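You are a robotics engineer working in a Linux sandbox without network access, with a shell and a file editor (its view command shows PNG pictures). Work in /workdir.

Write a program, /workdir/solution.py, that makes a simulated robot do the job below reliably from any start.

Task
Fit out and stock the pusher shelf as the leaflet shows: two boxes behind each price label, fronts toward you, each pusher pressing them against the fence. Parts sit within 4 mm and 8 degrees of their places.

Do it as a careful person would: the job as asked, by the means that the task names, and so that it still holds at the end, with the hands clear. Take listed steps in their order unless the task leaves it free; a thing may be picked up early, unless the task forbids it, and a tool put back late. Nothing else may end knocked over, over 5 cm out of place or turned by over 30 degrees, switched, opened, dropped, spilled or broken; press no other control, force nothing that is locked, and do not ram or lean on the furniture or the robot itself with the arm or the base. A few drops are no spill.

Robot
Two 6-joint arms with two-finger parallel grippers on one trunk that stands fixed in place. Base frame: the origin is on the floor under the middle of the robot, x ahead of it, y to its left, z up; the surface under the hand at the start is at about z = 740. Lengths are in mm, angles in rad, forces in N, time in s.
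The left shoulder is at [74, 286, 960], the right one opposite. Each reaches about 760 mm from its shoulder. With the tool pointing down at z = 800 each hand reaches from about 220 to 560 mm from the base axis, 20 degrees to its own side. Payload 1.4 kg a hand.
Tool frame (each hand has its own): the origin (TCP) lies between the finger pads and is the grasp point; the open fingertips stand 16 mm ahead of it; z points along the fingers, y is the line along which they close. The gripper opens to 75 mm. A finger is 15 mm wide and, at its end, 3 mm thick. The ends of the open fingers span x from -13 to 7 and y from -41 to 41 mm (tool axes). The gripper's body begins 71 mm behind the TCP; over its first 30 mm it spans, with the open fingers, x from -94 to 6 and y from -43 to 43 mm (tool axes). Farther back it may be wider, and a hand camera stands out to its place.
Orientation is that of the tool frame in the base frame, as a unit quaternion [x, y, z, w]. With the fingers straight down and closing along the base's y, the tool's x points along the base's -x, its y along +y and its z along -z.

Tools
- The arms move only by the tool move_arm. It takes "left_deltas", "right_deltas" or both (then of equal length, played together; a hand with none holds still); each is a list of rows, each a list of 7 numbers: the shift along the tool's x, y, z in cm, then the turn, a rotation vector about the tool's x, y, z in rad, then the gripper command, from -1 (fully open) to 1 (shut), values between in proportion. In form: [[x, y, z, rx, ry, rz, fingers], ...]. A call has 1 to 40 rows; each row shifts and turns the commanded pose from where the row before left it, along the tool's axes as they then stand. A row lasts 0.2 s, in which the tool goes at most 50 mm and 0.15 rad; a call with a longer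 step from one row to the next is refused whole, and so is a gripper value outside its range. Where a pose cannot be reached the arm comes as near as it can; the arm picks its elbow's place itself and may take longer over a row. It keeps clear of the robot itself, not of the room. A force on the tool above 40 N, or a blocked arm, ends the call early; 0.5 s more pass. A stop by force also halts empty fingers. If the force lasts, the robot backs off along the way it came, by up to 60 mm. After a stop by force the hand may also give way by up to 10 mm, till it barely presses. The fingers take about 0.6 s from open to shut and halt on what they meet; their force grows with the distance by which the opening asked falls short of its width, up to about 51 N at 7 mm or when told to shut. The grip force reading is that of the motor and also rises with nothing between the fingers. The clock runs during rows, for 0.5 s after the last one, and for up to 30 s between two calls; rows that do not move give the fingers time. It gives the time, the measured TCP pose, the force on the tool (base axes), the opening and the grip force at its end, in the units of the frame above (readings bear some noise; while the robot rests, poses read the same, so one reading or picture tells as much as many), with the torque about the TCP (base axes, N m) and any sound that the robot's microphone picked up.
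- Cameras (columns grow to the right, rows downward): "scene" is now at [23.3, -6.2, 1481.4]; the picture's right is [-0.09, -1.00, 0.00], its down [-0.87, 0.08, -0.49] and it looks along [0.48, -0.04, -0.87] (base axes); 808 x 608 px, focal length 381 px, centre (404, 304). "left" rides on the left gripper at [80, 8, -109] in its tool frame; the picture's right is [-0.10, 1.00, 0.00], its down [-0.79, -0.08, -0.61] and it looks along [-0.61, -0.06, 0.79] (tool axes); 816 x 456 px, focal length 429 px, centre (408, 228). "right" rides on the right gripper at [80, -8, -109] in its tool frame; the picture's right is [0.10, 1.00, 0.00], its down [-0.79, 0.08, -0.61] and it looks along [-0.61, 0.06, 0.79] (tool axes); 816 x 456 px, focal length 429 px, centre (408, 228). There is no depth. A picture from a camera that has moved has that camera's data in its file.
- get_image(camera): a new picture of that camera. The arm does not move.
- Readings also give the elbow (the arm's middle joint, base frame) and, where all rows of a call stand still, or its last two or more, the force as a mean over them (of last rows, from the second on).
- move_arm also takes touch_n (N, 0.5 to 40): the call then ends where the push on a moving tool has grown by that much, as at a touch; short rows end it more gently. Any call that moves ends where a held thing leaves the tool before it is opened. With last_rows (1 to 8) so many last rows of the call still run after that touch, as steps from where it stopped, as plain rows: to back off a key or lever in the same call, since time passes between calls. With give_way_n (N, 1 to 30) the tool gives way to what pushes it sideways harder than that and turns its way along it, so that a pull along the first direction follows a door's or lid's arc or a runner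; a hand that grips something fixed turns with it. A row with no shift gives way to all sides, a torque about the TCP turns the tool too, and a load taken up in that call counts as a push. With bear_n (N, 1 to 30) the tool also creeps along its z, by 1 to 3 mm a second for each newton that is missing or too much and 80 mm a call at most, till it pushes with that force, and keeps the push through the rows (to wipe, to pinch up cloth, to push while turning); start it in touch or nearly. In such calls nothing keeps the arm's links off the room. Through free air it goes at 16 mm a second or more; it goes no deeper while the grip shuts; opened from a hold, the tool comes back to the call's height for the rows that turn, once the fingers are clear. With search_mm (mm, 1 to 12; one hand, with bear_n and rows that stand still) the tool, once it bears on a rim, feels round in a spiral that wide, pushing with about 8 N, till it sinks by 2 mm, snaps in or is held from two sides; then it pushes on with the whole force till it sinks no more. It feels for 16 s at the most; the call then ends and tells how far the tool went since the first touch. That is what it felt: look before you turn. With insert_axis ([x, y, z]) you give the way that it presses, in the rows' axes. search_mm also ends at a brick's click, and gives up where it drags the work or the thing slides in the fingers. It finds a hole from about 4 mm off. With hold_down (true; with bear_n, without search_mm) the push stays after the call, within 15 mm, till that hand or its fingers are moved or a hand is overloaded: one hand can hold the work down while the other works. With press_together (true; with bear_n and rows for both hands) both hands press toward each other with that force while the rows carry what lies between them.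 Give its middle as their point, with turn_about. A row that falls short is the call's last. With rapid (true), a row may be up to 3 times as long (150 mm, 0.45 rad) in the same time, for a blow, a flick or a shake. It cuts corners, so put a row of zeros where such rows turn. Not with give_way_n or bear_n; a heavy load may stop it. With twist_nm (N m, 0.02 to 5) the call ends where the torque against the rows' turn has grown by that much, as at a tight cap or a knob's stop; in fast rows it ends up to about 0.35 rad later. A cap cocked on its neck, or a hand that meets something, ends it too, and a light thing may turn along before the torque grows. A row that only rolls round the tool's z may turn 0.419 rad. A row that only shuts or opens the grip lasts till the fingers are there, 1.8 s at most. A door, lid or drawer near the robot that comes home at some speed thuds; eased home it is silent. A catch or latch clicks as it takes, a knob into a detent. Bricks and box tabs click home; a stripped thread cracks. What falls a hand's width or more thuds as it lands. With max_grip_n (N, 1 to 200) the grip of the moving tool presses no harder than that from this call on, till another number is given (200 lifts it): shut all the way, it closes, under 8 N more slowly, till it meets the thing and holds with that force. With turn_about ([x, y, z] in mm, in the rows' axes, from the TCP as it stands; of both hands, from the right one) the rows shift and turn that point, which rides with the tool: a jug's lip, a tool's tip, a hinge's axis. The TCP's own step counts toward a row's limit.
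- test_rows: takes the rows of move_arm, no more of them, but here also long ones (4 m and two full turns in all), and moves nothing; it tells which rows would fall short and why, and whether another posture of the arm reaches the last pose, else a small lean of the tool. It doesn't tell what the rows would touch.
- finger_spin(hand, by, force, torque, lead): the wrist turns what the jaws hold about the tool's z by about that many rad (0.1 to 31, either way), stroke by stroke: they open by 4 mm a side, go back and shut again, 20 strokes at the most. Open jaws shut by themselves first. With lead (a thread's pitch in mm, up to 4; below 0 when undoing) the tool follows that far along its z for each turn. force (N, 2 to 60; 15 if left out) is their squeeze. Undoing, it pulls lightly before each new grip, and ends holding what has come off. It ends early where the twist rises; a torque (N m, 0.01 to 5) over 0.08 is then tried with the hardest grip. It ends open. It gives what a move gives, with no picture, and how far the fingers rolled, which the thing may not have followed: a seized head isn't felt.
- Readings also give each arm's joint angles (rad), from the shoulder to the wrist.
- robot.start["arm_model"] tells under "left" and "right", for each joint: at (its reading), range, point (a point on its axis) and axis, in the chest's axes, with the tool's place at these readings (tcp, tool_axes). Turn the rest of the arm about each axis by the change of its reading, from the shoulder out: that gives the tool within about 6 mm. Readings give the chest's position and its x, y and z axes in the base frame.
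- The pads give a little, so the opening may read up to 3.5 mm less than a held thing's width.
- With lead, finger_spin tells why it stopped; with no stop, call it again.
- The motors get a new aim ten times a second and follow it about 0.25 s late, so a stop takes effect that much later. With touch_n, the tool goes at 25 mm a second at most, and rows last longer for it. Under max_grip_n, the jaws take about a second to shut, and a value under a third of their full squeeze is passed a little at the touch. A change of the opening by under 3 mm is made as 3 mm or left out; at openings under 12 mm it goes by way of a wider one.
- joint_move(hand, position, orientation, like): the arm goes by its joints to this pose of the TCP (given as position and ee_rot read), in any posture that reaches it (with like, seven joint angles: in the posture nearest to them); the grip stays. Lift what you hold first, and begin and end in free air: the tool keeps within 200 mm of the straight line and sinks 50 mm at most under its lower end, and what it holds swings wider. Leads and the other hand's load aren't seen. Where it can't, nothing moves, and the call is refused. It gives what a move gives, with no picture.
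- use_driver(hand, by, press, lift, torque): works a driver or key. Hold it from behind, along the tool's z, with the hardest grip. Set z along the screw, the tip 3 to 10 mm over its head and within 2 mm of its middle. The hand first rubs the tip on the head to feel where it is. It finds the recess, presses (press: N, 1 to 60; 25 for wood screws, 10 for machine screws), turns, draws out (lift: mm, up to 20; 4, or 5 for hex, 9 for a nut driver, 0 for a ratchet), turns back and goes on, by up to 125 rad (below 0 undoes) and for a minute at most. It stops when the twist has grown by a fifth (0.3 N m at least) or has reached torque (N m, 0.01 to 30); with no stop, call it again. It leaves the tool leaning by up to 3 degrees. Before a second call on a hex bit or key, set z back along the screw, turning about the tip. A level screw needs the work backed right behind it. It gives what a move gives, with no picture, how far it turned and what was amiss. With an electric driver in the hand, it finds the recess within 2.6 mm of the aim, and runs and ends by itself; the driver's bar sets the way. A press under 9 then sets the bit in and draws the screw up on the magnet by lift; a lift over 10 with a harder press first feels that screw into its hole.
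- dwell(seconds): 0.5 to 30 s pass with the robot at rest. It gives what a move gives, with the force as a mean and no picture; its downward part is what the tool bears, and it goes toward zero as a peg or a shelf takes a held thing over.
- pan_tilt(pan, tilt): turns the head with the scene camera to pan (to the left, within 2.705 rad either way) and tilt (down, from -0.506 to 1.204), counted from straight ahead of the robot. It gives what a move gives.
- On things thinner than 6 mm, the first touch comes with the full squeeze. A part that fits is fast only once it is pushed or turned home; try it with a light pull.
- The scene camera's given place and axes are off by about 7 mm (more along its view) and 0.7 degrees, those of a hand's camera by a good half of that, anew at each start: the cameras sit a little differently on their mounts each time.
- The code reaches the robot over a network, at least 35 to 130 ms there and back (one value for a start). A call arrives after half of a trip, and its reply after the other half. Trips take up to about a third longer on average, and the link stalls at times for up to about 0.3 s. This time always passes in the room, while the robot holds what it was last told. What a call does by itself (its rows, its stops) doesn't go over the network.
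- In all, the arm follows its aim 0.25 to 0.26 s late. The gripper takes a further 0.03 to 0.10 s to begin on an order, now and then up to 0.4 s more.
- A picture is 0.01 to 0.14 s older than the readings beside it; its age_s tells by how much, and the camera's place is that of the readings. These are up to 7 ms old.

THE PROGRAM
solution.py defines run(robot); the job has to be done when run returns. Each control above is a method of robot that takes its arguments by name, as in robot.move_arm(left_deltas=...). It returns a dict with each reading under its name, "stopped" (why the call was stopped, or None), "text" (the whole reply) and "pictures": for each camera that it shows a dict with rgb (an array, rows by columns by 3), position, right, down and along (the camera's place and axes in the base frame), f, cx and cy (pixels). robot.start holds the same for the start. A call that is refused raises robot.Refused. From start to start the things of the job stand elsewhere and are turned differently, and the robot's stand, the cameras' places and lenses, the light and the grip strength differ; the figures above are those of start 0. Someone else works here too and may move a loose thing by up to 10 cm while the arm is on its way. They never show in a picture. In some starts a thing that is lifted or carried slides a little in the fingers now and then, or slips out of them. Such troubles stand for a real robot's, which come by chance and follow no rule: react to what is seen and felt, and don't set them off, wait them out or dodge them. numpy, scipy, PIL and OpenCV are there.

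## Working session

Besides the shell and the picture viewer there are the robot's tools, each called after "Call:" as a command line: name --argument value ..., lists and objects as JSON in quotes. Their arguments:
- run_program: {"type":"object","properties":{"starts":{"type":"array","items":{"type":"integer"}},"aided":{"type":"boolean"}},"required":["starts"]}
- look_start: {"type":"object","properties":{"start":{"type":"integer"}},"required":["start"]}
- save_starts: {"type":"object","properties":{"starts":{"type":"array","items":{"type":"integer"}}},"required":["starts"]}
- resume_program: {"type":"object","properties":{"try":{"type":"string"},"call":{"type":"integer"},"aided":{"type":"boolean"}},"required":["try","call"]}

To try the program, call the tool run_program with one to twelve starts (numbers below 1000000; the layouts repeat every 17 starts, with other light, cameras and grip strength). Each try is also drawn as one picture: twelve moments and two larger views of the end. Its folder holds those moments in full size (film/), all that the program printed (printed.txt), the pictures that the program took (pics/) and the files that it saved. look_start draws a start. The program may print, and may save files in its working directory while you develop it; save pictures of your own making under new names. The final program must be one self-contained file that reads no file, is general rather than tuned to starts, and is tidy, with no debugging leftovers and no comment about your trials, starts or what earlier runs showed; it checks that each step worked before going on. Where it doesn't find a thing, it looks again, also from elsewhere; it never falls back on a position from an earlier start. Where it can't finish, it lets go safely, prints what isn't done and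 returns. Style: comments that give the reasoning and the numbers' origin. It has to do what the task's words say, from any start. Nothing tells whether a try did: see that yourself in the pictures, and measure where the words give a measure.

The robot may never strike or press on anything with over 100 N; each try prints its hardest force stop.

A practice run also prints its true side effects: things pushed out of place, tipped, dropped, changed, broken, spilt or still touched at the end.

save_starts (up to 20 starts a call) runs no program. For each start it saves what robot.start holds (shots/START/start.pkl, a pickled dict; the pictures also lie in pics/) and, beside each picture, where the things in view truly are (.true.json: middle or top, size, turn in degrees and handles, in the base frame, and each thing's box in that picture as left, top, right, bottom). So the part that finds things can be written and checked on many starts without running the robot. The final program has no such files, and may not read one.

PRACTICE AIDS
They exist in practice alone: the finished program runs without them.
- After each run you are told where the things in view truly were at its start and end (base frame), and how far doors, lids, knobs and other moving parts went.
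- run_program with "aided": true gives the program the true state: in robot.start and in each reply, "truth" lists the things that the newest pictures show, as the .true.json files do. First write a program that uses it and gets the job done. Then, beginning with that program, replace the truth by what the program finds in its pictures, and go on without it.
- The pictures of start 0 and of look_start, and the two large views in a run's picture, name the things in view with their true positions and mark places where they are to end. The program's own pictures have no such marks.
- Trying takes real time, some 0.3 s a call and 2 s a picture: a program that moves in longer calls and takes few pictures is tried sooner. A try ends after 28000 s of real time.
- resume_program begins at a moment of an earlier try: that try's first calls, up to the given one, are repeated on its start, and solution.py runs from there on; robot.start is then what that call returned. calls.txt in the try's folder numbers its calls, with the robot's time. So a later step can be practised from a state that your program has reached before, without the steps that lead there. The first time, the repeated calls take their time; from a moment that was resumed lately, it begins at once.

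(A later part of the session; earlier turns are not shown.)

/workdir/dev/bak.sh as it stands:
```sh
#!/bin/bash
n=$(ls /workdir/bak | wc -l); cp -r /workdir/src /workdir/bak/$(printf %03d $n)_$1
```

View /tmp/a.png

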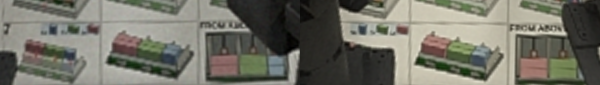

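Call:
run_program --starts '[42,43,44,45,46,48,50,52,56,58]' --aided true

```text
start 42: the program ran to its end; ended at 1250 s after 959 calls; force stops 0; side effects: none; picture: runs/021_start42/film.png
truly, at the start (base frame, mm): shelf divider middle [410.0, -288.0, 773.0], turned -76.0 degrees; shelf divider middle [415.0, -355.0, 773.0], turned -83.0 degrees; shelf divider middle [385.0, -421.0, 773.0], turned -95.0 degrees; shelf divider middle [524.0, -506.0, 773.0], turned -95.0 degrees; front fence middle [311.0, -70.0, 763.0], turned -95.0 degrees; rose soap box middle [269.0, 175.0, 781.0], turned 18.0 degrees; rose soap box middle [439.0, 220.0, 781.0], turned -82.0 degrees; tea soap box middle [370.0, 235.0, 781.0], turned -88.0 degrees; tea soap box middle [552.0, 225.0, 781.0], turned 29.0 degrees; plaster box middle [297.0, 292.0, 785.0], turned -67.0 degrees; plaster box middle [531.0, 331.0, 785.0], turned 66.0 degrees; price strip middle [263.0, -75.0, 755.0], turned -92.0 degrees; right pusher middle [406.0, -176.0, 788.0], slid to -0.0 (shut 0.0, open 135.0); left pusher middle [406.0, 50.0, 788.0], slid to -0.0 (shut 0.0, open 135.0); middle pusher middle [406.0, -76.0, 788.0], slid to -0.0 (shut 0.0, open 135.0)
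truly, at the end (base frame, mm): shelf divider middle [410.0, -288.0, 773.0], turned -76.0 degrees; shelf divider middle [424.0, -357.0, 773.0], turned -84.0 degrees; shelf divider middle [390.0, -421.0, 773.0], turned -96.0 degrees; shelf divider middle [557.0, -504.0, 773.0], turned -90.0 degrees; front fence middle [311.0, -70.0, 763.0], turned -95.0 degrees; rose soap box middle [269.0, 175.0, 781.0], turned 18.0 degrees; rose soap box middle [439.0, 220.0, 781.0], turned -82.0 degrees; tea soap box middle [370.0, 235.0, 781.0], turned -88.0 degrees; tea soap box middle [552.0, 225.0, 781.0], turned 29.0 degrees; plaster box middle [297.0, 292.0, 785.0], turned -67.0 degrees; plaster box middle [531.0, 331.0, 785.0], turned 66.0 degrees; price strip middle [263.0, -75.0, 755.0], turned -92.0 degrees; right pusher middle [406.0, -176.0, 788.0], slid to -0.0 (shut 0.0, open 135.0)
truly, parts that move: right pusher slides from 0 (shut) to 135 (open) mm: -0 at the start, -0 to -0 on the way, -0 at the end; left pusher slides from 0 (shut) to 135 (open) mm: -0 at the start, -0 to -0 on the way, -0 at the end; middle pusher slides from 0 (shut) to 135 (open) mm: -0 at the start, -0 to -0 on the way, -0 at the end
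looking round: the right hand's pictures don't fit the shelf
looking round: the right hand's pictures don't fit the shelf
looking round: the right hand's pictures don't fit the shelf
divider 1: the divider did not find its way in
divider 1: the divider did not find its way in
divider 1: the divider did not find its way in
divider 1: the divider did not find its way in
divider 1: the divider did not find its way in
divider 1: the divider did not find its way in
divider 1: the divider did not find its way in
divider 1: the divider did not find its way in
divider 1: the divider did not find its way in
divider 1: the divider did not find its way in
Not done: divider 1, divider 2, divider 3, divider 4, fence, price strip, lock the rose pusher, lock the tea pusher, lock the plaster pusher, front plaster box, front rose box, front tea box, back plaster box, back rose box, back tea box, release the rose pusher, release the tea pusher, release the plaster pusher
real 1043 cpu 197 calls 959

start 43: the program ran to its end; ended at 1304 s after 929 calls; force stops 0; side effects: none; picture: runs/021_start43/film.png
truly, at the start (base frame, mm): shelf divider middle [435.0, -228.0, 773.0], turned -98.0 degrees; shelf divider middle [441.0, -289.0, 773.0], turned -91.0 degrees; shelf divider middle [342.0, -354.0, 773.0], turned -99.0 degrees; shelf divider middle [450.0, -465.0, 773.0], turned -122.0 degrees; front fence middle [316.0, -29.0, 763.0], turned -90.0 degrees; rose soap box middle [271.0, 301.0, 781.0], turned -94.0 degrees; rose soap box middle [443.0, 293.0, 781.0], turned 120.0 degrees; tea soap box middle [346.0, 292.0, 781.0], turned 94.0 degrees; tea soap box middle [600.0, 311.0, 781.0], turned -75.0 degrees; plaster box middle [290.0, 445.0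, 785.0], turned -90.0 degrees; plaster box middle [571.0, 448.0, 785.0], turned -55.0 degrees; price strip middle [239.0, -61.0, 755.0], turned 86.0 degrees; right pusher middle [406.0, -126.0, 788.0], slid to -0.0 (shut 0.0, open 135.0); left pusher middle [406.0, 100.0, 788.0], slid to -0.0 (shut 0.0, open 135.0); middle pusher middle [406.0, -26.0, 788.0], slid to -0.0 (shut 0.0, open 135.0)
truly, at the end (base frame, mm): shelf divider middle [480.0, -163.0, 783.0], turned -90.0 degrees; shelf divider middle [480.0, -89.0, 783.0], turned -90.0 degrees; shelf divider middle [480.0, 163.0, 783.0], turned 90.0 degrees; shelf divider middle [480.0, 37.0, 783.0], turned -90.0 degrees; front fence middle [386.0, 0.0, 773.0], turned -90.0 degrees; rose soap box middle [409.0, 100.0, 803.0], turned -90.0 degrees; rose soap box middle [452.0, 99.0, 803.0], turned -90.0 degrees; tea soap box middle [409.0, -27.0, 803.0], turned -90.0 degrees; tea soap box middle [451.0, -26.0, 803.0], turned -90.0 degrees; plaster box middle [448.0, -124.0, 807.0], turned -90.0 degrees; plaster box middle [408.0, -124.0, 807.0], turned -90.0 degrees; price strip middle [365.0, -1.0, 765.0], turned -90.0 degrees
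truly, parts that move: right pusher slides from 0 (shut) to 135 (open) mm: -0 at the start, -0 to 135 on the way, 72.4 at the end; left pusher slides from 0 (shut) to 135 (open) mm: -0 at the start, -0 to 135 on the way, 76.5 at the end; middle pusher slides from 0 (shut) to 135 (open) mm: -0 at the start, -0 to 134.6 on the way, 76.5 at the end
fence: the fence did not find its way in
front plaster box: the plaster did not find its way in
The shelf is fitted out and stocked.
real 1053 cpu 199 calls 929

start 44: the program ran to its end; ended at 1149 s after 821 calls; force stops 0; side effects: none; picture: runs/021_start44/film.png
truly, at the start (base frame, mm): shelf divider middle [469.0, -314.0, 773.0], turned -94.0 degrees; shelf divider middle [527.0, -397.0, 773.0], turned -72.0 degrees; shelf divider middle [494.0, -476.0, 773.0], turned -88.0 degrees; shelf divider middle [559.0, -563.0, 773.0], turned -70.0 degrees; front fence middle [406.0, -99.0, 763.0], turned -82.0 degrees; rose soap box middle [378.0, 149.0, 781.0], turned -106.0 degrees; rose soap box middle [552.0, 197.0, 781.0], turned -80.0 degrees; tea soap box middle [469.0, 182.0, 781.0], turned -94.0 degrees; tea soap box middle [651.0, 233.0, 781.0], turned 94.0 degrees; plaster box middle [469.0, 351.0, 785.0], turned 169.0 degrees; plaster box middle [562.0, 340.0, 785.0], turned -98.0 degrees; price strip middle [325.0, -217.0, 755.0], turned 88.0 degrees; right pusher middle [506.0, -226.0, 788.0], slid to -0.0 (shut 0.0, open 135.0); middle pusher middle [506.0, -126.0, 788.0], slid to -0.0 (shut 0.0, open 135.0); left pusher middle [506.0, 0.0, 788.0], slid to -0.0 (shut 0.0, open 135.0)
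truly, at the end (base frame, mm): shelf divider middle [580.0, -189.0, 783.0], turned -90.0 degrees; shelf divider middle [579.0, -263.0, 783.0], turned -90.0 degrees; shelf divider middle [580.0, -64.0, 783.0], turned -90.0 degrees; shelf divider middle [580.0, 63.0, 783.0], turned -90.0 degrees; front fence middle [486.0, -101.0, 773.0], turned -90.0 degrees; rose soap box middle [509.0, -3.0, 803.0], turned -90.0 degrees; rose soap box middle [552.0, 2.0, 803.0], turned -90.0 degrees; tea soap box middle [509.0, -125.0, 803.0], turned -90.0 degrees; tea soap box middle [551.0, -124.0, 803.0], turned -90.0 degrees; plaster box middle [508.0, -226.0, 807.0], turned -90.0 degrees; plaster box middle [548.0, -227.0, 807.0], turned -90.0 degrees; price strip middle [465.0, -100.0, 765.0], turned -90.0 degrees
truly, parts that move: right pusher slides from 0 (shut) to 135 (open) mm: -0 at the start, -0 to 135 on the way, 72.4 at the end; middle pusher slides from 0 (shut) to 135 (open) mm: -0 at the start, -0 to 135 on the way, 76.5 at the end; left pusher slides from 0 (shut) to 135 (open) mm: -0 at the start, -0 to 135 on the way, 76.5 at the end
The shelf is fitted out and stocked.
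real 1001 cpu 197 calls 821

start 45: the program ran to its end; ended at 1994 s after 1387 calls; force stops 0; side effects: none; picture: runs/021_start45/film.png
truly, at the start (base frame, mm): shelf divider middle [460.0, -208.0, 773.0], turned -92.0 degrees; shelf divider middle [495.0, -247.0, 773.0], turned -93.0 degrees; shelf divider middle [452.0, -305.0, 773.0], turned -102.0 degrees; shelf divider middle [505.0, -381.0, 773.0], turned -99.0 degrees; front fence middle [407.0, 22.0, 763.0], turned -85.0 degrees; rose soap box middle [364.0, 312.0, 781.0], turned -105.0 degrees; rose soap box middle [548.0, 319.0, 781.0], turned -96.0 degrees; tea soap box middle [455.0, 323.0, 781.0], turned -75.0 degrees; tea soap box middle [668.0, 318.0, 781.0], turned -13.0 degrees; plaster box middle [365.0, 475.0, 785.0], turned -60.0 degrees; plaster box middle [534.0, 455.0, 785.0], turned -63.0 degrees; price strip middle [332.0, 39.0, 755.0], turned -91.0 degrees
truly, at the end (base frame, mm): shelf divider middle [580.0, 87.0, 783.0], turned 90.0 degrees; shelf divider middle [580.0, -113.0, 783.0], turned -90.0 degrees; shelf divider middle [580.0, 213.0, 783.0], turned 90.0 degrees; shelf divider middle [580.0, -39.0, 783.0], turned -90.0 degrees; front fence middle [487.0, 50.0, 773.0], turned -90.0 degrees; rose soap box middle [572.0, 152.0, 803.0], turned -94.0 degrees; rose soap box middle [510.0, 152.0, 803.0], turned -90.0 degrees; tea soap box middle [512.0, 40.0, 821.0], turned 2.0 degrees; tea soap box middle [590.0, 26.0, 803.0], turned -89.0 degrees; plaster box middle [561.0, -77.0, 807.0], turned -90.0 degrees; plaster box middle [517.0, -78.0, 807.0], turned -90.0 degrees; price strip middle [465.0, 49.0, 765.0], turned -90.0 degrees
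truly, parts that move: left pusher slides from 0 (shut) to 135 (open) mm: -0 at the start, -0 to 135 on the way, 134.6 at the end; middle pusher slides from 0 (shut) to 135 (open) mm: -0 at the start, -0 to 134.9 on the way, 134.6 at the end; right pusher slides from 0 (shut) to 135 (open) mm: -0 at the start, -0 to 135 on the way, 134.5 at the end
front tea box: stopped in row 11 (left hand): the arm was blocked; the commanded pose is now the measured one
front tea box: no clear way for the hand
back rose box: the rose did not go all the way down
back tea box: the tea did not find its way in
back tea box: the fingers met something
Not done: release the tea pusher, release the plaster pusher
real 1487 cpu 332 calls 1387

start 46: the program ran to its end; ended at 1275 s after 898 calls; force stops 0; side effects: none; picture: runs/021_start46/film.png
truly, at the start (base frame, mm): shelf divider middle [379.0, -240.0, 773.0], turned -78.0 degrees; shelf divider middle [392.0, -305.0, 773.0], turned -83.0 degrees; shelf divider middle [460.0, -363.0, 773.0], turned -88.0 degrees; shelf divider middle [344.0, -434.0, 773.0], turned -76.0 degrees; front fence middle [319.0, 3.0, 763.0], turned -90.0 degrees; rose soap box middle [262.0, 284.0, 781.0], turned -72.0 degrees; rose soap box middle [444.0, 269.0, 781.0], turned -84.0 degrees; tea soap box middle [368.0, 297.0, 781.0], turned -97.0 degrees; tea soap box middle [560.0, 371.0, 781.0], turned 115.0 degrees; plaster box middle [295.0, 451.0, 785.0], turned -110.0 degrees; plaster box middle [394.0, 449.0, 785.0], turned 26.0 degrees; price strip middle [260.0, 17.0, 755.0], turned 79.0 degrees; right pusher middle [406.0, -126.0, 788.0], slid to -0.0 (shut 0.0, open 135.0); middle pusher middle [406.0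, -26.0, 788.0], slid to -0.0 (shut 0.0, open 135.0); left pusher middle [406.0, 100.0, 788.0], slid to -0.0 (shut 0.0, open 135.0)
truly, at the end (base frame, mm): shelf divider middle [479.0, -163.0, 783.0], turned -90.0 degrees; shelf divider middle [480.0, -89.0, 783.0], turned -90.0 degrees; shelf divider middle [480.0, 37.0, 783.0], turned -90.0 degrees; shelf divider middle [480.0, 163.0, 783.0], turned 90.0 degrees; front fence middle [386.0, 0.0, 773.0], turned -90.0 degrees; rose soap box middle [452.0, 99.0, 803.0], turned -90.0 degrees; rose soap box middle [410.0, 101.0, 803.0], turned -90.0 degrees; tea soap box middle [409.0, -29.0, 803.0], turned -90.0 degrees; tea soap box middle [451.0, -24.0, 803.0], turned -90.0 degrees; plaster box middle [448.0, -127.0, 807.0], turned -90.0 degrees; plaster box middle [408.0, -127.0, 807.0], turned -90.0 degrees; price strip middle [365.0, 0.0, 765.0], turned -90.0 degrees
truly, parts that move: right pusher slides from 0 (shut) to 135 (open) mm: -0 at the start, -0 to 135 on the way, 72.4 at the end; middle pusher slides from 0 (shut) to 135 (open) mm: -0 at the start, -0 to 135 on the way, 76.5 at the end; left pusher slides from 0 (shut) to 135 (open) mm: -0 at the start, -0 to 135 on the way, 76.5 at the end
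The shelf is fitted out and stocked.
real 1145 cpu 241 calls 898

start 48: the program ran to its end; ended at 1306 s after 929 calls; force stops 0; side effects: none; picture: runs/021_start48/film.png
truly, at the start (base frame, mm): shelf divider middle [436.0, -138.0, 773.0], turned -87.0 degrees; shelf divider middle [428.0, -197.0, 773.0], turned -76.0 degrees; shelf divider middle [395.0, -262.0, 773.0], turned -94.0 degrees; shelf divider middle [448.0, -340.0, 773.0], turned -114.0 degrees; front fence middle [367.0, 89.0, 763.0], turned -94.0 degrees; rose soap box middle [356.0, 361.0, 781.0], turned -95.0 degrees; rose soap box middle [497.0, 391.0, 781.0], turned -86.0 degrees; tea soap box middle [420.0, 367.0, 781.0], turned -90.0 degrees; tea soap box middle [663.0, 441.0, 781.0], turned 104.0 degrees; plaster box middle [420.0, 527.0, 785.0], turned 150.0 degrees; plaster box middle [519.0, 520.0, 785.0], turned -117.0 degrees; price strip middle [286.0, 44.0, 755.0], turned 91.0 degrees; right pusher middle [456.0, -26.0, 788.0], slid to -0.0 (shut 0.0, open 135.0); middle pusher middle [456.0, 74.0, 788.0], slid to -0.0 (shut 0.0, open 135.0); left pusher middle [456.0, 200.0, 788.0], slid to -0.0 (shut 0.0, open 135.0)
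truly, at the end (base frame, mm): shelf divider middle [530.0, 263.0, 783.0], turned -90.0 degrees; shelf divider middle [530.0, -64.0, 783.0], turned -90.0 degrees; shelf divider middle [530.0, 137.0, 783.0], turned 90.0 degrees; shelf divider middle [530.0, 11.0, 783.0], turned -90.0 degrees; front fence middle [436.0, 100.0, 773.0], turned -90.0 degrees; rose soap box middle [502.0, 199.0, 803.0], turned -90.0 degrees; rose soap box middle [459.0, 202.0, 803.0], turned -90.0 degrees; tea soap box middle [459.0, 73.0, 803.0], turned -90.0 degrees; tea soap box middle [502.0, 74.0, 803.0], turned -90.0 degrees; plaster box middle [458.0, -27.0, 807.0], turned -90.0 degrees; plaster box middle [498.0, -27.0, 807.0], turned -90.0 degrees; price strip middle [415.0, 99.0, 765.0], turned -90.0 degrees
truly, parts that move: right pusher slides from 0 (shut) to 135 (open) mm: -0 at the start, -0 to 134.9 on the way, 72.4 at the end; middle pusher slides from 0 (shut) to 135 (open) mm: -0 at the start, -0 to 135 on the way, 76.5 at the end; left pusher slides from 0 (shut) to 135 (open) mm: -0 at the start, -0 to 135 on the way, 76.5 at the end
fence: the fence did not go all the way down
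price strip: the strip did not meet the end of its seat
back tea box: the fingers met something
The shelf is fitted out and stocked.
real 1109 cpu 220 calls 929

start 50: the program ran to its end; ended at 1830 s after 1125 calls; force stops 0; side effects: none; picture: runs/021_start50/film.png
truly, at the start (base frame, mm): shelf divider middle [576.0, -256.0, 773.0], turned -91.0 degrees; shelf divider middle [556.0, -300.0, 773.0], turned -90.0 degrees; shelf divider middle [523.0, -355.0, 773.0], turned -105.0 degrees; shelf divider middle [577.0, -470.0, 773.0], turned -98.0 degrees; front fence middle [422.0, 17.0, 763.0], turned -90.0 degrees; rose soap box middle [372.0, 252.0, 781.0], turned -86.0 degrees; rose soap box middle [540.0, 315.0, 781.0], turned -89.0 degrees; tea soap box middle [459.0, 282.0, 781.0], turned 66.0 degrees; tea soap box middle [715.0, 287.0, 781.0], turned 87.0 degrees; plaster box middle [460.0, 452.0, 785.0], turned -124.0 degrees; plaster box middle [619.0, 385.0, 785.0], turned -122.0 degrees; price strip middle [362.0, -164.0, 755.0], turned -80.0 degrees; right pusher middle [506.0, -126.0, 788.0], slid to -0.0 (shut 0.0, open 135.0)
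truly, at the end (base frame, mm): shelf divider middle [576.0, -256.0, 773.0], turned -91.0 degrees; shelf divider middle [556.0, -300.0, 773.0], turned -90.0 degrees; shelf divider middle [523.0, -355.0, 773.0], turned -105.0 degrees; shelf divider middle [577.0, -470.0, 773.0], turned -98.0 degrees; front fence middle [422.0, 17.0, 763.0], turned -90.0 degrees; rose soap box middle [372.0, 252.0, 781.0], turned -86.0 degrees; rose soap box middle [540.0, 315.0, 781.0], turned -89.0 degrees; tea soap box middle [459.0, 282.0, 781.0], turned 66.0 degrees; tea soap box middle [715.0, 287.0, 781.0], turned 87.0 degrees; plaster box middle [460.0, 452.0, 785.0], turned -124.0 degrees; plaster box middle [619.0, 385.0, 785.0], turned -122.0 degrees; price strip middle [362.0, -164.0, 755.0], turned -80.0 degrees
truly, parts that move: right pusher slides from 0 (shut) to 135 (open) mm: -0 at the start, -0 to -0 on the way, -0 at the end; left pusher slides from 0 (shut) to 135 (open) mm: -0 at the start, -0 to -0 on the way, -0 at the end; middle pusher slides from 0 (shut) to 135 (open) mm: -0 at the start, -0 to -0 on the way, -0 at the end
looking round: not found standing on the table: tea
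looking round: not found standing on the table: tea
looking round: not found standing on the table: tea
looking round: not found standing on the table: tea
Not done: divider 1, divider 2, divider 3, divider 4, fence, price strip, lock the rose pusher, lock the tea pusher, lock the plaster pusher, front plaster box, front rose box, front tea box, back plaster box, back rose box, back tea box, release the rose pusher, release the tea pusher, release the plaster pusher
real 1305 cpu 297 calls 1125

start 52: the program ran to its end; ended at 1407 s after 1009 calls; force stops 0; side effects: none; picture: runs/021_start52/film.png
truly, at the start (base frame, mm): shelf divider middle [525.0, -135.0, 773.0], turned -105.0 degrees; shelf divider middle [586.0, -219.0, 773.0], turned -88.0 degrees; shelf divider middle [408.0, -242.0, 773.0], turned -68.0 degrees; shelf divider middle [585.0, -344.0, 773.0], turned -90.0 degrees; front fence middle [392.0, 151.0, 763.0], turned -87.0 degrees; rose soap box middle [369.0, 401.0, 781.0], turned -62.0 degrees; rose soap box middle [562.0, 401.0, 781.0], turned -89.0 degrees; tea soap box middle [470.0, 364.0, 781.0], turned -80.0 degrees; tea soap box middle [662.0, 416.0, 781.0], turned -60.0 degrees; plaster box middle [446.0, 546.0, 785.0], turned -114.0 degrees; plaster box middle [567.0, 565.0, 785.0], turned -87.0 degrees; price strip middle [334.0, 14.0, 755.0], turned 87.0 degrees; left pusher middle [506.0, 200.0, 788.0], slid to -0.0 (shut 0.0, open 135.0)
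truly, at the end (base frame, mm): shelf divider middle [580.0, 263.0, 783.0], turned -90.0 degrees; shelf divider middle [580.0, -64.0, 783.0], turned -90.0 degrees; shelf divider middle [581.0, 137.0, 783.0], turned 90.0 degrees; shelf divider middle [580.0, 11.0, 783.0], turned -90.0 degrees; front fence middle [486.0, 100.0, 773.0], turned -90.0 degrees; rose soap box middle [509.0, 201.0, 803.0], turned -90.0 degrees; rose soap box middle [552.0, 202.0, 803.0], turned -90.0 degrees; tea soap box middle [515.0, 76.0, 803.0], turned -89.0 degrees; tea soap box middle [594.0, 72.0, 803.0], turned -91.0 degrees; plaster box middle [508.0, -29.0, 807.0], turned -90.0 degrees; plaster box middle [548.0, -29.0, 807.0], turned -90.0 degrees; price strip middle [465.0, 100.0, 765.0], turned -90.0 degrees
truly, parts that move: left pusher slides from 0 (shut) to 135 (open) mm: -0 at the start, -0 to 135 on the way, 76.5 at the end; middle pusher slides from 0 (shut) to 135 (open) mm: -0 at the start, -0 to 134.9 on the way, 134.6 at the end; right pusher slides from 0 (shut) to 135 (open) mm: -0 at the start, -0 to 135 on the way, 72.4 at the end
fence: the fence did not find its way in
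back plaster box: the fingers met something
back tea box: the tea did not go all the way down
The shelf is fitted out and stocked.
real 1123 cpu 217 calls 1009

start 56: the program ran to its end; ended at 232 s after 124 calls; force stops 0; side effects: none; picture: runs/021_start56/film.png
truly, at the start (base frame, mm): shelf divider middle [566.0, -184.0, 773.0], turned -104.0 degrees; shelf divider middle [432.0, -254.0, 773.0], turned -97.0 degrees; shelf divider middle [526.0, -300.0, 773.0], turned -90.0 degrees; shelf divider middle [605.0, -410.0, 773.0], turned -96.0 degrees; front fence middle [384.0, -28.0, 763.0], turned -90.0 degrees; rose soap box middle [367.0, 363.0, 781.0], turned -85.0 degrees; rose soap box middle [559.0, 319.0, 781.0], turned 91.0 degrees; tea soap box middle [448.0, 318.0, 781.0], turned -93.0 degrees; tea soap box middle [670.0, 322.0, 781.0], turned -82.0 degrees; plaster box middle [437.0, 506.0, 785.0], turned -78.0 degrees; plaster box middle [631.0, 444.0, 785.0], turned -91.0 degrees; price strip middle [323.0, 117.0, 755.0], turned 84.0 degrees; right pusher middle [506.0, -76.0, 788.0], slid to -0.0 (shut 0.0, open 135.0); middle pusher middle [506.0, 24.0, 788.0], slid to -0.0 (shut 0.0, open 135.0); left pusher middle [506.0, 150.0, 788.0], slid to -0.0 (shut 0.0, open 135.0)
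truly, at the end (base frame, mm): shelf divider middle [566.0, -184.0, 773.0], turned -104.0 degrees; shelf divider middle [432.0, -254.0, 773.0], turned -97.0 degrees; shelf divider middle [526.0, -300.0, 773.0], turned -90.0 degrees; shelf divider middle [605.0, -410.0, 773.0], turned -96.0 degrees; front fence middle [384.0, -28.0, 763.0], turned -90.0 degrees; rose soap box middle [367.0, 363.0, 781.0], turned -85.0 degrees; rose soap box middle [559.0, 319.0, 781.0], turned 91.0 degrees; tea soap box middle [448.0, 318.0, 781.0], turned -93.0 degrees; tea soap box middle [670.0, 322.0, 781.0], turned -82.0 degrees; plaster box middle [437.0, 506.0, 785.0], turned -78.0 degrees; plaster box middle [631.0, 444.0, 785.0], turned -91.0 degrees; price strip middle [323.0, 117.0, 755.0], turned 84.0 degrees
truly, parts that move: right pusher slides from 0 (shut) to 135 (open) mm: -0 at the start, -0 to -0 on the way, -0 at the end; middle pusher slides from 0 (shut) to 135 (open) mm: -0 at the start, -0 to -0 on the way, -0 at the end; left pusher slides from 0 (shut) to 135 (open) mm: -0 at the start, -0 to -0 on the way, -0 at the end
looking round: the right hand's pictures don't fit the shelf
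looking round: the right hand's pictures don't fit the shelf
looking round: the right hand's pictures don't fit the shelf
looking round: the right hand's pictures don't fit the shelf
Not done: divider 1, divider 2, divider 3, divider 4, fence, price strip, lock the rose pusher, lock the tea pusher, lock the plaster pusher, front plaster box, front rose box, front tea box, back plaster box, back rose box, back tea box, release the rose pusher, release the tea pusher, release the plaster pusher
real 248 cpu 46 calls 124

start 58: the program ran to its end; ended at 1869 s after 1326 calls; force stops 0; side effects: none; picture: runs/021_start58/film.png
truly, at the start (base frame, mm): shelf divider middle [576.0, -231.0, 773.0], turned -79.0 degrees; shelf divider middle [571.0, -308.0, 773.0], turned -94.0 degrees; shelf divider middle [472.0, -359.0, 773.0], turned -92.0 degrees; shelf divider middle [530.0, -443.0, 773.0], turned -66.0 degrees; front fence middle [426.0, -33.0, 763.0], turned -92.0 degrees; rose soap box middle [359.0, 276.0, 781.0], turned -76.0 degrees; rose soap box middle [536.0, 297.0, 781.0], turned -83.0 degrees; tea soap box middle [445.0, 286.0, 781.0], turned -80.0 degrees; tea soap box middle [709.0, 312.0, 781.0], turned -117.0 degrees; plaster box middle [399.0, 421.0, 785.0], turned -89.0 degrees; plaster box middle [579.0, 429.0, 785.0], turned -95.0 degrees; price strip middle [337.0, -25.0, 755.0], turned 87.0 degrees; right pusher middle [506.0, -126.0, 788.0], slid to -0.0 (shut 0.0, open 135.0); middle pusher middle [506.0, -26.0, 788.0], slid to -0.0 (shut 0.0, open 135.0); left pusher middle [506.0, 100.0, 788.0], slid to -0.0 (shut 0.0, open 135.0)
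truly, at the end (base frame, mm): shelf divider middle [580.0, -163.0, 783.0], turned -90.0 degrees; shelf divider middle [580.0, -89.0, 783.0], turned -90.0 degrees; shelf divider middle [580.0, 163.0, 783.0], turned 90.0 degrees; shelf divider middle [580.0, 37.0, 783.0], turned -90.0 degrees; front fence middle [486.0, 0.0, 773.0], turned -90.0 degrees; rose soap box middle [509.0, 103.0, 803.0], turned -90.0 degrees; rose soap box middle [552.0, 103.0, 803.0], turned -90.0 degrees; tea soap box middle [509.0, -25.0, 803.0], turned -90.0 degrees; tea soap box middle [552.0, -29.0, 803.0], turned -90.0 degrees; plaster box middle [508.0, -129.0, 807.0], turned -90.0 degrees; plaster box middle [548.0, -125.0, 807.0], turned -90.0 degrees; price strip middle [465.0, 0.0, 765.0], turned -90.0 degrees
truly, parts that move: right pusher slides from 0 (shut) to 135 (open) mm: -0 at the start, -0 to 135 on the way, 72.4 at the end; middle pusher slides from 0 (shut) to 135 (open) mm: -0 at the start, -0 to 135 on the way, 76.5 at the end; left pusher slides from 0 (shut) to 135 (open) mm: -0 at the start, -0 to 134.8 on the way, 76.5 at the end
divider 1: the divider did not go all the way down
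fence: the fence did not go all the way down
fence: the fence did not meet the end of its seat
fence: the fence did not meet the end of its seat
front rose box: stopped in row 7 (left hand): the arm was blocked; the commanded pose is now the measured one
back tea box: the fingers met something
back tea box: stopped in row 15 (right hand): the arm was blocked; the commanded pose is now the measured one
The shelf is fitted out and stocked.
real 1414 cpu 297 calls 1326
```

```bash
cd /workdir; ls; wc -l src/*.py dev/*.py; ls runs | tail -15
```

```text
bak
dev
pics
runs
shots
solution.py
src
start0
   149 src/a_geometry.py
   129 src/b_shapes.py
   227 src/c_vision.py
   242 src/d_arm.py
   349 src/e_planning.py
   283 src/f_finding.py
   452 src/g_job.py
    25 dev/aided.py
    28 dev/ba.py
    39 dev/ba1.py
    17 dev/ba2.py
    31 dev/ba3.py
    51 dev/ba4.py
    29 dev/ba5.py
     9 dev/ba6.py
    40 dev/base0.py
    54 dev/base1.py
    10 dev/collect.py
    36 dev/data.py
    48 dev/dbg.py
    23 dev/e1.py
    20 dev/e2.py
    14 dev/e3.py
    18 dev/e4.py
    23 dev/e5.py
    21 dev/findtest.py
    26 dev/inhand0.py
    20 dev/ins.py
    34 dev/kin.py
     9 dev/layouts.py
  1831 dev/lib.py
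    98 dev/log.py
    11 dev/mont.py
    34 dev/plan.py
    17 dev/reltest.py
    16 dev/seat0.py
    28 dev/sidetest.py
   111 dev/vis0.py
    14 dev/zoom.py
  4616 total
020_start37
020_start38
020_start39
020_start40
020_start41
021_start42
021_start43
021_start44
021_start45
021_start46
021_start48
021_start50
021_start52
021_start56
021_start58
```

```bash
cd /workdir; dev/bak.sh r021; cat src/g_job.py
```

```text
# ------------------------------------------------------------------ handling

PARK = np.array([-0.85, -0.2, 1.8, 1.2, np.pi / 2, 0])      # out of the head camera's view of the table

# How things go in: the height of the rim above their seat, 1 if their ends go inside the rim and
# -1 if over it, and the pitch (degrees) that keeps one end above the rim while the other enters.
SEATS = {"divider": (12, 1, 5.5), "fence": (12, 1, 2.8), "strip": (17, -1, 2.8),
         "rose": (54, 1, 7), "tea": (54, 1, 7), "plaster": (54, 1, 10)}
MASS = {"divider": 0.06, "fence": 0.1, "strip": 0.06, "rose": 0.1, "tea": 0.1, "plaster": 0.05}
FREE_SIGHT = (0, -0.27), (0.9, 0.25)            # middle and half size of a hand picture's part without fingers
SQUEEZE = {"rose": 30, "tea": 30, "plaster": 22}            # N; a plaster box caves in at about 37


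class Worker:
    """The two arms at work in the world. One moves at a time; the other is parked."""

    def __init__(self, robot):
        self.robot, self.world = robot, None
        self.source = None                      # where the thing in hand was taken from the table
        self.arms = [Arm(robot, name) for name in SIDE]

    # ---- getting about

    def travel(self, arm, q):
        points = hand_points(round(arm.opening))
        if arm.held:
            points = np.vstack([points, put(arm.grip, own_points(arm.held.kind))])
        way = route(arm, q, points, Relief(self.world.solids(without=arm.held)))
        check(way, "no clear way for the hand")
        # The last leg is a move of its own, so that it starts from where the arm has really got to.
        for part in filter(None, (way[:-1], way[-1:])):
            stopped = arm.swing(*part)
            check(not stopped, stopped)

    def park(self, arms):
        for arm in arms:
            if np.abs(arm.q - PARK).max() > 0.15:
                self.travel(arm, PARK)

    def go(self, arm, T):
        self.park(other for other in self.arms if other is not arm)
        self.travel(arm, arm.joints_for(T))

    def glide(self, arm, *poses, step=15):
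        stopped = arm.move(*poses, step=step)
        check(not stopped, stopped)

    # ---- looking with the hand

    def sight(self, arm, wanted=None, reach=9):
        """Take a hand picture and learn from it. The view's `found` tells each thing's match and
        number of points."""
        world, view = self.world, arm.look()
        used = [t for t in world.things if t is not arm.held and t is not world.leaflet]
        if np.sqrt(np.diag(view.C))[3:].max() > DEG:
            aim_camera(view, used, world.things, 75, np.arange(-9, 10, 3))
        view.found = world.refine(view, used, wanted, reach)
        match, counts = np.array(list(view.found.values())).T
        view.matched = counts.sum() > 80 and match @ counts / counts.sum() > 0.33
        if view.matched:
            arm.learn(view)
        if arm.held:
            arm.check_grip(view)
        return view

    def lookouts(self, arm, target, distances):
        """Tool poses, well above everything and within the table's width (there are walls beyond),
        from which the hand's camera sees the target."""
        T = looks_at(arm, target, distances)
        T = T[self.world.within(T[:, :3, 3], -400, 400, 560)]
        return T[Relief(self.world.solids()).gap(T, hand_points(75)[::3], WIDE) > 60]

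    def nearer_arm(self, point):
        return self.arms[int(point[1] < 0)]

    def side_views(self, arm, thing):
        """Hand pictures of a thing, one after another, from about 35 degrees beside it and with as
        much of it in sight as can be."""
        T = self.lookouts(arm, put(thing.T, thing.shape.high * [0, 0, 0.5]), (260, 330))
        cameras = T @ arm.mount
        eyes = put(inv(thing.T), cameras[:, :3, 3])
        costs = np.abs(np.abs(eyes[:, 1]) / np.linalg.norm(eyes, axis=1) - 0.6) + np.abs(eyes[:, 0]) / 1000
        costs += np.linalg.norm(arm.joints_for(T) - arm.q, axis=1) / 20
        points = put(thing.T, block(*np.linspace(thing.shape.low, thing.shape.high, 3).T))
        P = put_all(inv(cameras), points)
        costs += (np.abs(P[..., :2] / P[..., 2:] - FREE_SIGHT[0]) > FREE_SIGHT[1]).any(2).mean(1)
        others = [t for t in self.world.things if t is not thing]
        for k in np.argsort(costs)[:40]:
            depths = [t.shape.hit(put(inv(t.T), cameras[k, :3, 3]), (points - cameras[k, :3, 3]) @ t.T[:3, :3])[0]
                      for t in others]
            costs[k] += (np.min(depths, 0) < 1).mean() - 1
        for _ in range(min(len(T), 3)):
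            k = costs.argmin()
            costs += 2 * (np.linalg.norm(eyes - eyes[k], axis=1) < 120)
            self.go(arm, T[k])
            yield self.sight(arm, None if thing.home else thing, 25)

    def inspect(self, thing):
        """Confirm where a loose thing stands and which way it faces."""
        thing.inspected = any(view.found[thing][0] > 0.42 and self.world.check_front(view, thing)
                              for view in self.side_views(self.nearer_arm(thing.T[:3, 3]), thing))
        if thing.inspected:
            self.world.note_ground(thing)
        return thing.inspected

    def search_around(self, point):
        """Look down on a point of the table with a hand's camera, for the parts that are missing."""
        arm = self.nearer_arm(point)
        T = self.lookouts(arm, point, (380, 440))
        if len(T):
            self.go(arm, T[(T @ arm.mount)[:, 2, 3].argmax()])
            self.world.find_missing(Finder(self.sight(arm).halved()))

    def account_for_parts(self):
        """Make sure of every loose part: one that is overlooked could be run into."""
        world = self.world
        places = list(put(world.shelf.T, block((-100, 120), (0, 230, -230, 440, -440), [0])))
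        for _ in range(40):
            unsure = [t for t in world.parts if not (t.home or t.inspected)]
            if unsure:
                thing = max(unsure, key=lambda t: t.T[1, 3])
                if not self.inspect(thing):
                    note("   NOT THERE", thing.kind, show(thing.T))
                    world.parts.remove(thing)
                    places.insert(0, thing.T[:3, 3])
            elif world.missing() and places:
                self.search_around(places.pop(0))
        check(not world.missing(), "not found standing on the table: " + ", ".join(world.missing()))

    def seated(self, arm, thing, seat):
        """Whether a part that has just been let go sits in its seat, the right way round."""
        for view in self.side_views(arm, thing):
            thing.T = seat
            if verdict := seating(view, thing, self.world.things, SEATS[thing.kind][0]):
                return verdict > 0 and self.world.check_front(view, thing) >= 0
        raise Trouble(f"the {thing.kind} is not to be seen in its seat")

    def calibrate(self, arm):
        """Look at the shelf from five postures, each as unlike the earlier ones as can be."""
        T = self.lookouts(arm, put(self.world.shelf.T, np.array([40, 60 * arm.side, 20])), (280, 340))
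        q = arm.joints_for(T)
        novelty, seen, matches = -np.linalg.norm(q - np.median(q, 0), axis=1), [], 0
        for k in range(5):
            seen.append(novelty.argmax())
            novelty = np.linalg.norm(q[:, None] - q[seen], axis=2).min(1)
            self.go(arm, T[seen[-1]])
            if k == 0:
                note("   fingers", arm.find_fingers())
            matches += self.sight(arm).matched
        arm.calibrated = matches >= 4
        if not arm.calibrated:
            arm.forget()
            raise Trouble(f"the {arm.name} hand's pictures don't fit the shelf")

    # ---- taking and leaving

    def take(self, arm, thing, grip, opening):
        arm.open_to(opening)
        for rise, least in ((2 * RISE, 0.2), (RISE, 0.33)):
            above, lean = hover(arm, thing.T @ grip.take, rise)
            if np.isfinite(lean):
                self.go(arm, above)
                view = self.sight(arm, thing)
                check(view.found[thing][0] > least, f"the {thing.kind} is not where it was")
        T = thing.T @ grip.take
        arm.settle(hover(arm, T, RISE)[0], 2, 1, 2)
        self.glide(arm, T)
        arm.settle(T)
        note("   at grip", tw(inv(arm.T) @ T), arm.room(T))
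        check(arm.miss(T)[0] < 5, "the fingers met something")
        arm.open_to(0, max_grip_n=SQUEEZE.get(thing.kind, 200))
        arm.play(arm.still(2))
        check(-3.5 < arm.opening - grip.width < 2.5 + grip.span - grip.width, "the fingers missed")
        # The pads centre the thing and turn it flat; in their own plane it stays where it was.
        short = twist(untwist(inv(T) @ arm.T) * [1, 0, 1, 0, 1, 0])
        arm.held, arm.release, arm.width = thing, grip.release, grip.width
        arm.first_grip = arm.grip = inv(grip.T @ short)
        arm.bias = pose() if grip.slant else arm.seen_slide(arm.look())
        note("   bias", tw(arm.bias), "opening", arm.opening)
        arm.load = MASS[thing.kind]
        self.glide(arm, hover(arm, arm.T, RISE)[0])
        arm.first_grip = arm.grip = inv(grip.held_at(arm.opening) @ short)

    def let_go(self, arm):
        arm.relax()
        arm.held, arm.load = None, 0.0
        arm.open_to(arm.release)
        self.glide(arm, hover(arm, arm.T, RISE)[0], step=10)

    def bring(self, arm, stop):
        """Carry the held thing to above a stop, and see there how it sits in the fingers."""
        for _ in range(3):
            grip = arm.grip
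            self.go(arm, hover(arm, shift(stop.beyond) @ stop.T @ inv(grip), stop.rise)[0])
            self.sight(arm)
            if arm.grip is grip:
                break

    def set_down(self, arm, stop):
        self.bring(arm, stop)
        thing, T = arm.held, stop.T @ inv(arm.grip)
        self.glide(arm, shift(z=6) @ T)
        arm.settle(shift(z=6) @ T, 1.5, 0.5, 2)
        self.glide(arm, shift(z=-6) @ T, step=4)
        thing.T = standing(*thing.T[:2, 3], yaw_of(thing.T))
        self.let_go(arm)

    def insert(self, arm, stop):
        """Put the held thing in as a person would: one end first, pecking about until it drops
        below the rim; then along to the seat's end, which lines up the other end; then level."""
        self.bring(arm, stop)
        thing, hand, goal = arm.held, inv(arm.grip), stop.T
        rim, inward, pitch = SEATS[thing.kind]
        boxed = thing.kind in LANES

        def at(end, along, aside, up, pitch=pitch, yaw=0):
            tip = end * thing.shape.high[0]
            return (shift(z=up) @ goal @ shift(tip + along * end * inward, aside)
                    @ turn(2, yaw * 1.5 * DEG) @ turn(1, end * pitch * DEG) @ shift(-tip) @ hand)

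        def ends():
            """Where the leading and the trailing end are: along, aside and up from their seats."""
            tips = np.outer([end, -end], [thing.shape.high[0], 0, 0])
            off = put(thing.T, tips) - put(goal, tips)
            return np.c_[(off @ goal[:3, :2]) * [end * inward, 1], off[:, 2]]

        # The end on the camera's side is nearest to the wrist's axes and wanders least.
        end = max((-1, 1), key=lambda e: min(arm.room(at(e, -5, 0, rim + 4)), 0.12) + 0.01 * e * hand[0, 0])
        note("   room", arm.room(at(end, -5, 0, rim + 4)), arm.room(at(end, 0, 0, 0, 0)))
        pecks = [(-5, 0), (-9, 0)] if boxed else [(-5, a) for a in (0, 1.3, -1.3, 2.6, -2.6, 3.9, -3.9)]
        strays = [0]                            # by how much the joints' friction bends the way down
        for along, aside in pecks:
            aside -= np.mean(strays)
            self.glide(arm, at(end, along, aside, rim + 4), step=12)
            arm.settle(at(end, along, aside, rim + 4), 0.6, 0.2, 2)
            self.glide(arm, at(end, along, aside, rim - 15), step=5)
            note("peck", along, aside, ends().ravel())
            if ends()[0, 2] < rim - 5.5:
                break
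            strays.append(ends()[0, 1] - aside)
            arm.relax()
        else:
            raise Trouble(f"the {thing.kind} did not find its way in")
        if boxed:
            # A lane is 5 mm wider than its box, and its dividers lean if pushed: go down its middle.
            arm.relax()
            self.glide(arm, at(end, 1, 0, rim - 12), at(end, 0, 0, rim - 18, 0), step=3)
            note("levelled", ends().ravel())
            self.glide(arm, at(end, 0, 0, 10, 0), step=8)
            if arm.room(shift(z=10) @ stop.end @ hand) > 0.05:
                goal = stop.end
                self.glide(arm, at(end, 0, 0, 9, 0), step=6)
            arm.settle(at(end, 0, 0, 7, 0), 1, 0.5, 2)
            along, aside = 0, 0
            self.glide(arm, at(end, along, aside, -4, 0), step=4)
        else:
            # The end stays pressed down meanwhile, or it climbs the wall that it is pushed against.
            aside = ends()[0, 1]
            self.glide(arm, at(end, 10, aside, rim - 12), step=4)
            note("slid", ends().ravel())
            check(ends()[0, 0] < 6, f"the {thing.kind} did not meet the end of its seat")
            along = ends()[0, 0] + 2
            self.glide(arm, at(end, along, aside, -2, 0), step=2)
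        note("down", ends().ravel())
        # If the other end has caught on the rim, work it in: along, to and fro sideways, and down.
        for _ in range(2):
            if ends()[:, 2].max() > 3.5:
                self.glide(arm, *(at(end, along, aside, -3, 0, yaw) for yaw in (1, -1, 0)), step=2)
                note("pushed", ends().ravel())
        check(ends()[:, 2].max() < 5, f"the {thing.kind} did not go all the way down")

    def plan(self, things, goals):
        """The cheapest first carry toward a goal for any of these things: its planner, hand, grip and stop."""
        world, plans = self.world, []
        for thing in things:
            planner = Planner(self.arms, thing, world.solids(without=thing), world.ground)
            if leg := planner.first_leg(goals, min([plan[0] for plan in plans], default=np.inf)):
                plans.append((leg[0], planner, *leg[1:]))
        check(plans, "none is within reach")
        return min(plans, key=lambda plan: plan[0])[1:]

    def carry(self, kind, goals, home):
        """Bring a loose thing of this kind to one of the goals, or at least a stage nearer."""
        things = [t for t in self.world.parts if t.kind == kind and not t.home]
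        for _ in range(3):
            planner, arm, grip, stop = self.plan(things, goals)
            thing = planner.thing
            note("leg", arm.name, kind, show(thing.T), show(grip.T), grip.slant, "goal" if stop in goals else "relay", show(stop.T))
            if not thing.home:
                self.source = thing.T
            try:
                self.take(arm, thing, grip, planner.opening(arm, grip)[0])
                thing.home = None
                if stop not in goals:
                    return self.set_down(arm, stop)
                self.insert(arm, stop)
            except Trouble:
                thing.inspected = False
                arm.mishaps[grip] += 1
                raise
            self.let_go(arm)
            thing.home = home
            if kind in LANES:
                middle = put(thing.T, thing.shape.low * [0, 1, 0]) + thing.shape.high[1] * self.world.shelf.T[:3, 0]
                thing.T = standing(*middle[:2], yaw_of(stop.T), TABLE + DECK)
                view = self.sight(arm, thing)
                note("placed", view.found[thing], tw(inv(stop.end) @ thing.T))
                return
            thing.T = stop.T
            if self.seated(arm, thing, stop.T):
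                return
            things = [thing]

    def shove(self, lane, distance, overrun):
        """Move a pusher by this distance with shut fingers."""
        world, pusher = self.world, self.world.pushers[lane]
        plan = Planner(self.arms, pusher, world.solids(without=pusher), world.ground).shove(distance, overrun)
        check(plan, "the pusher is out of reach")
        arm, start, mark = plan
        along = world.shelf.T[:3, 0] * np.sign(distance)
        arm.open_to(0)
        self.go(arm, hover(arm, start, 35)[0])
        self.sight(arm)
        self.glide(arm, start)
        arm.settle(start, 1.5, 1, 2)
        for _ in range(4):
            self.glide(arm, mark, step=12)
            note("shove", arm.name, tw(inv(pose(mark[:3, 3])) @ pose(arm.T[:3, 3]))[:3], arm.force)
            if (mark - arm.T)[:3, 3] @ along < 2:
                break
        if distance > 0:
            arm.relax()
        pusher.T = world.pusher_at(lane, PUSHER_LOCK if distance > 0 else stocked_travel(lane))
        self.glide(arm, pose(-12 * along) @ arm.T, hover(arm, pose(-12 * along) @ arm.T, 35)[0])


def stocked_travel(lane):
    """How far back two boxes that stand against the fence hold their pusher."""
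    return FENCE_FACE + 4 * SHAPES[lane].high[1] - SHAPES["pusher"].low[0] - PUSHER_X


# ------------------------------------------------------------------ the job

class Job(Worker):

    def filled(self, home):
        return any(t.home == home for t in self.world.parts)

    def stock(self, lane, home):
        world = self.world
        backs = [put(inv(world.shelf.T) @ t.T, t.shape.corners)[:, 0].max() for t in world.boxes_in(lane)]
        # The fingers pass above the fence, but need 14 mm between two boxes.
        self.carry(lane, lane_goals(world.shelf, lane, max(backs, default=FENCE_FACE - 11) + 14), home)

    def steps_left(self):
        """The leaflet's steps that are not done yet, in order: their names, and what does them."""
        world, steps = self.world, {}
        seats = [(f"divider {k + 1}", "divider", y) for k, y in enumerate(POCKET_YS)]
        for name, kind, y in seats + [("fence", "fence", 0), ("price strip", "strip", 0)]:
            if not self.filled(name):
                steps[name] = functools.partial(self.carry, kind, seat_goals(world.shelf, kind, y), name)
        rows = [(f"{row} {lane} box", lane) for row in ("front", "back") for lane in ("plaster", "rose", "tea")]
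        rows = [(name, lane) for name, lane in rows if not self.filled(name)]
        for lane in LANES:
            rest = PUSHER_LOCK - world.travel(lane)
            if rest > 6 and any(lane == row[1] for row in rows):
                steps[f"lock the {lane} pusher"] = functools.partial(self.shove, lane, rest + 2, 4)
        for name, lane in rows:
            steps[name] = functools.partial(self.stock, lane, name)
        for lane in LANES:
            if world.travel(lane) > stocked_travel(lane) + 4 or any(lane == row[1] for row in rows):
                steps[f"release the {lane} pusher"] = functools.partial(self.shove, lane, -10, -25)
        return steps

    def survey(self):
        self.park(self.arms)
        view = View(self.robot.get_image(camera="scene")["pictures"]["scene"])
        view.hidden = view.cover(STAND[:1] + [s for arm in self.arms for s in arm.solids()], 3)
        finder = Finder(view)
        self.world = self.world or World(finder)
        self.world.survey(finder)
        return view

    def find_shelf(self):
        """The first look. With the head straight and tilted by 1 rad, the whole table is in view."""
        for arm in self.arms:
            arm.swing(PARK)
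        for pan, tilt in ((0, 1.0), (0.2, 0.85), (-0.2, 0.85), (0, 1.15), (0, 0.7)):
            self.robot.pan_tilt(pan=pan, tilt=tilt)
            with contextlib.suppress(Trouble):
                self.survey()
                break
        check(self.world, "the shelf and its leaflet are not in sight")
        self.robot.pan_tilt(pan=0, tilt=1.0)

    def look_round(self):
        for arm in self.arms:
            if not arm.calibrated:
                self.calibrate(arm)
        self.survey()
        self.account_for_parts()

    def recover(self):
        """Put back what a hand holds, and lift the hands clear."""
        for arm in self.arms:
            if arm.held:
                arm.relax()
                arm.move(hover(arm, arm.T, RISE)[0])
                self.set_down(arm, Stop(self.source))
            elif np.abs(arm.q - PARK).max() > 0.15:
                arm.relax()
                arm.open_to(max(arm.opening + 10, 20))
                arm.move(hover(arm, arm.T, RISE)[0])

    def attempt(self, name, action):
        """Whether an action has worked. After trouble, the hands are made free for the next one."""
        for k in range(4):
            try:
                self.recover() if k else action()
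                return k == 0
            except (Trouble, self.robot.Refused) as trouble:
                print(f"{name}: {trouble}")
        return False

    def work(self):
        """Each round looks afresh and takes the first step that is not done, so a step that has
        failed is tried again."""
        self.find_shelf()
        tries = collections.Counter()
        while max(tries.values(), default=0) < 10 and not any(arm.held for arm in self.arms):
            if not self.attempt("looking round", self.look_round):
                tries["looking round"] += 3
            elif steps := self.steps_left():
                name, step = next(iter(steps.items()))
                note("STEP", name)
                tries[name] += 1
                self.attempt(name, step)
            else:
                return


def run(robot):
    job = Job(robot)
    try:
        job.work()
        job.park(job.arms)
    except (Trouble, robot.Refused) as trouble:
        print(f"Stopped: {trouble}")
    left = job.steps_left() if job.world else ["everything"]
    print("Not done: " + ", ".join(left) if left else "The shelf is fitted out and stocked.")
```

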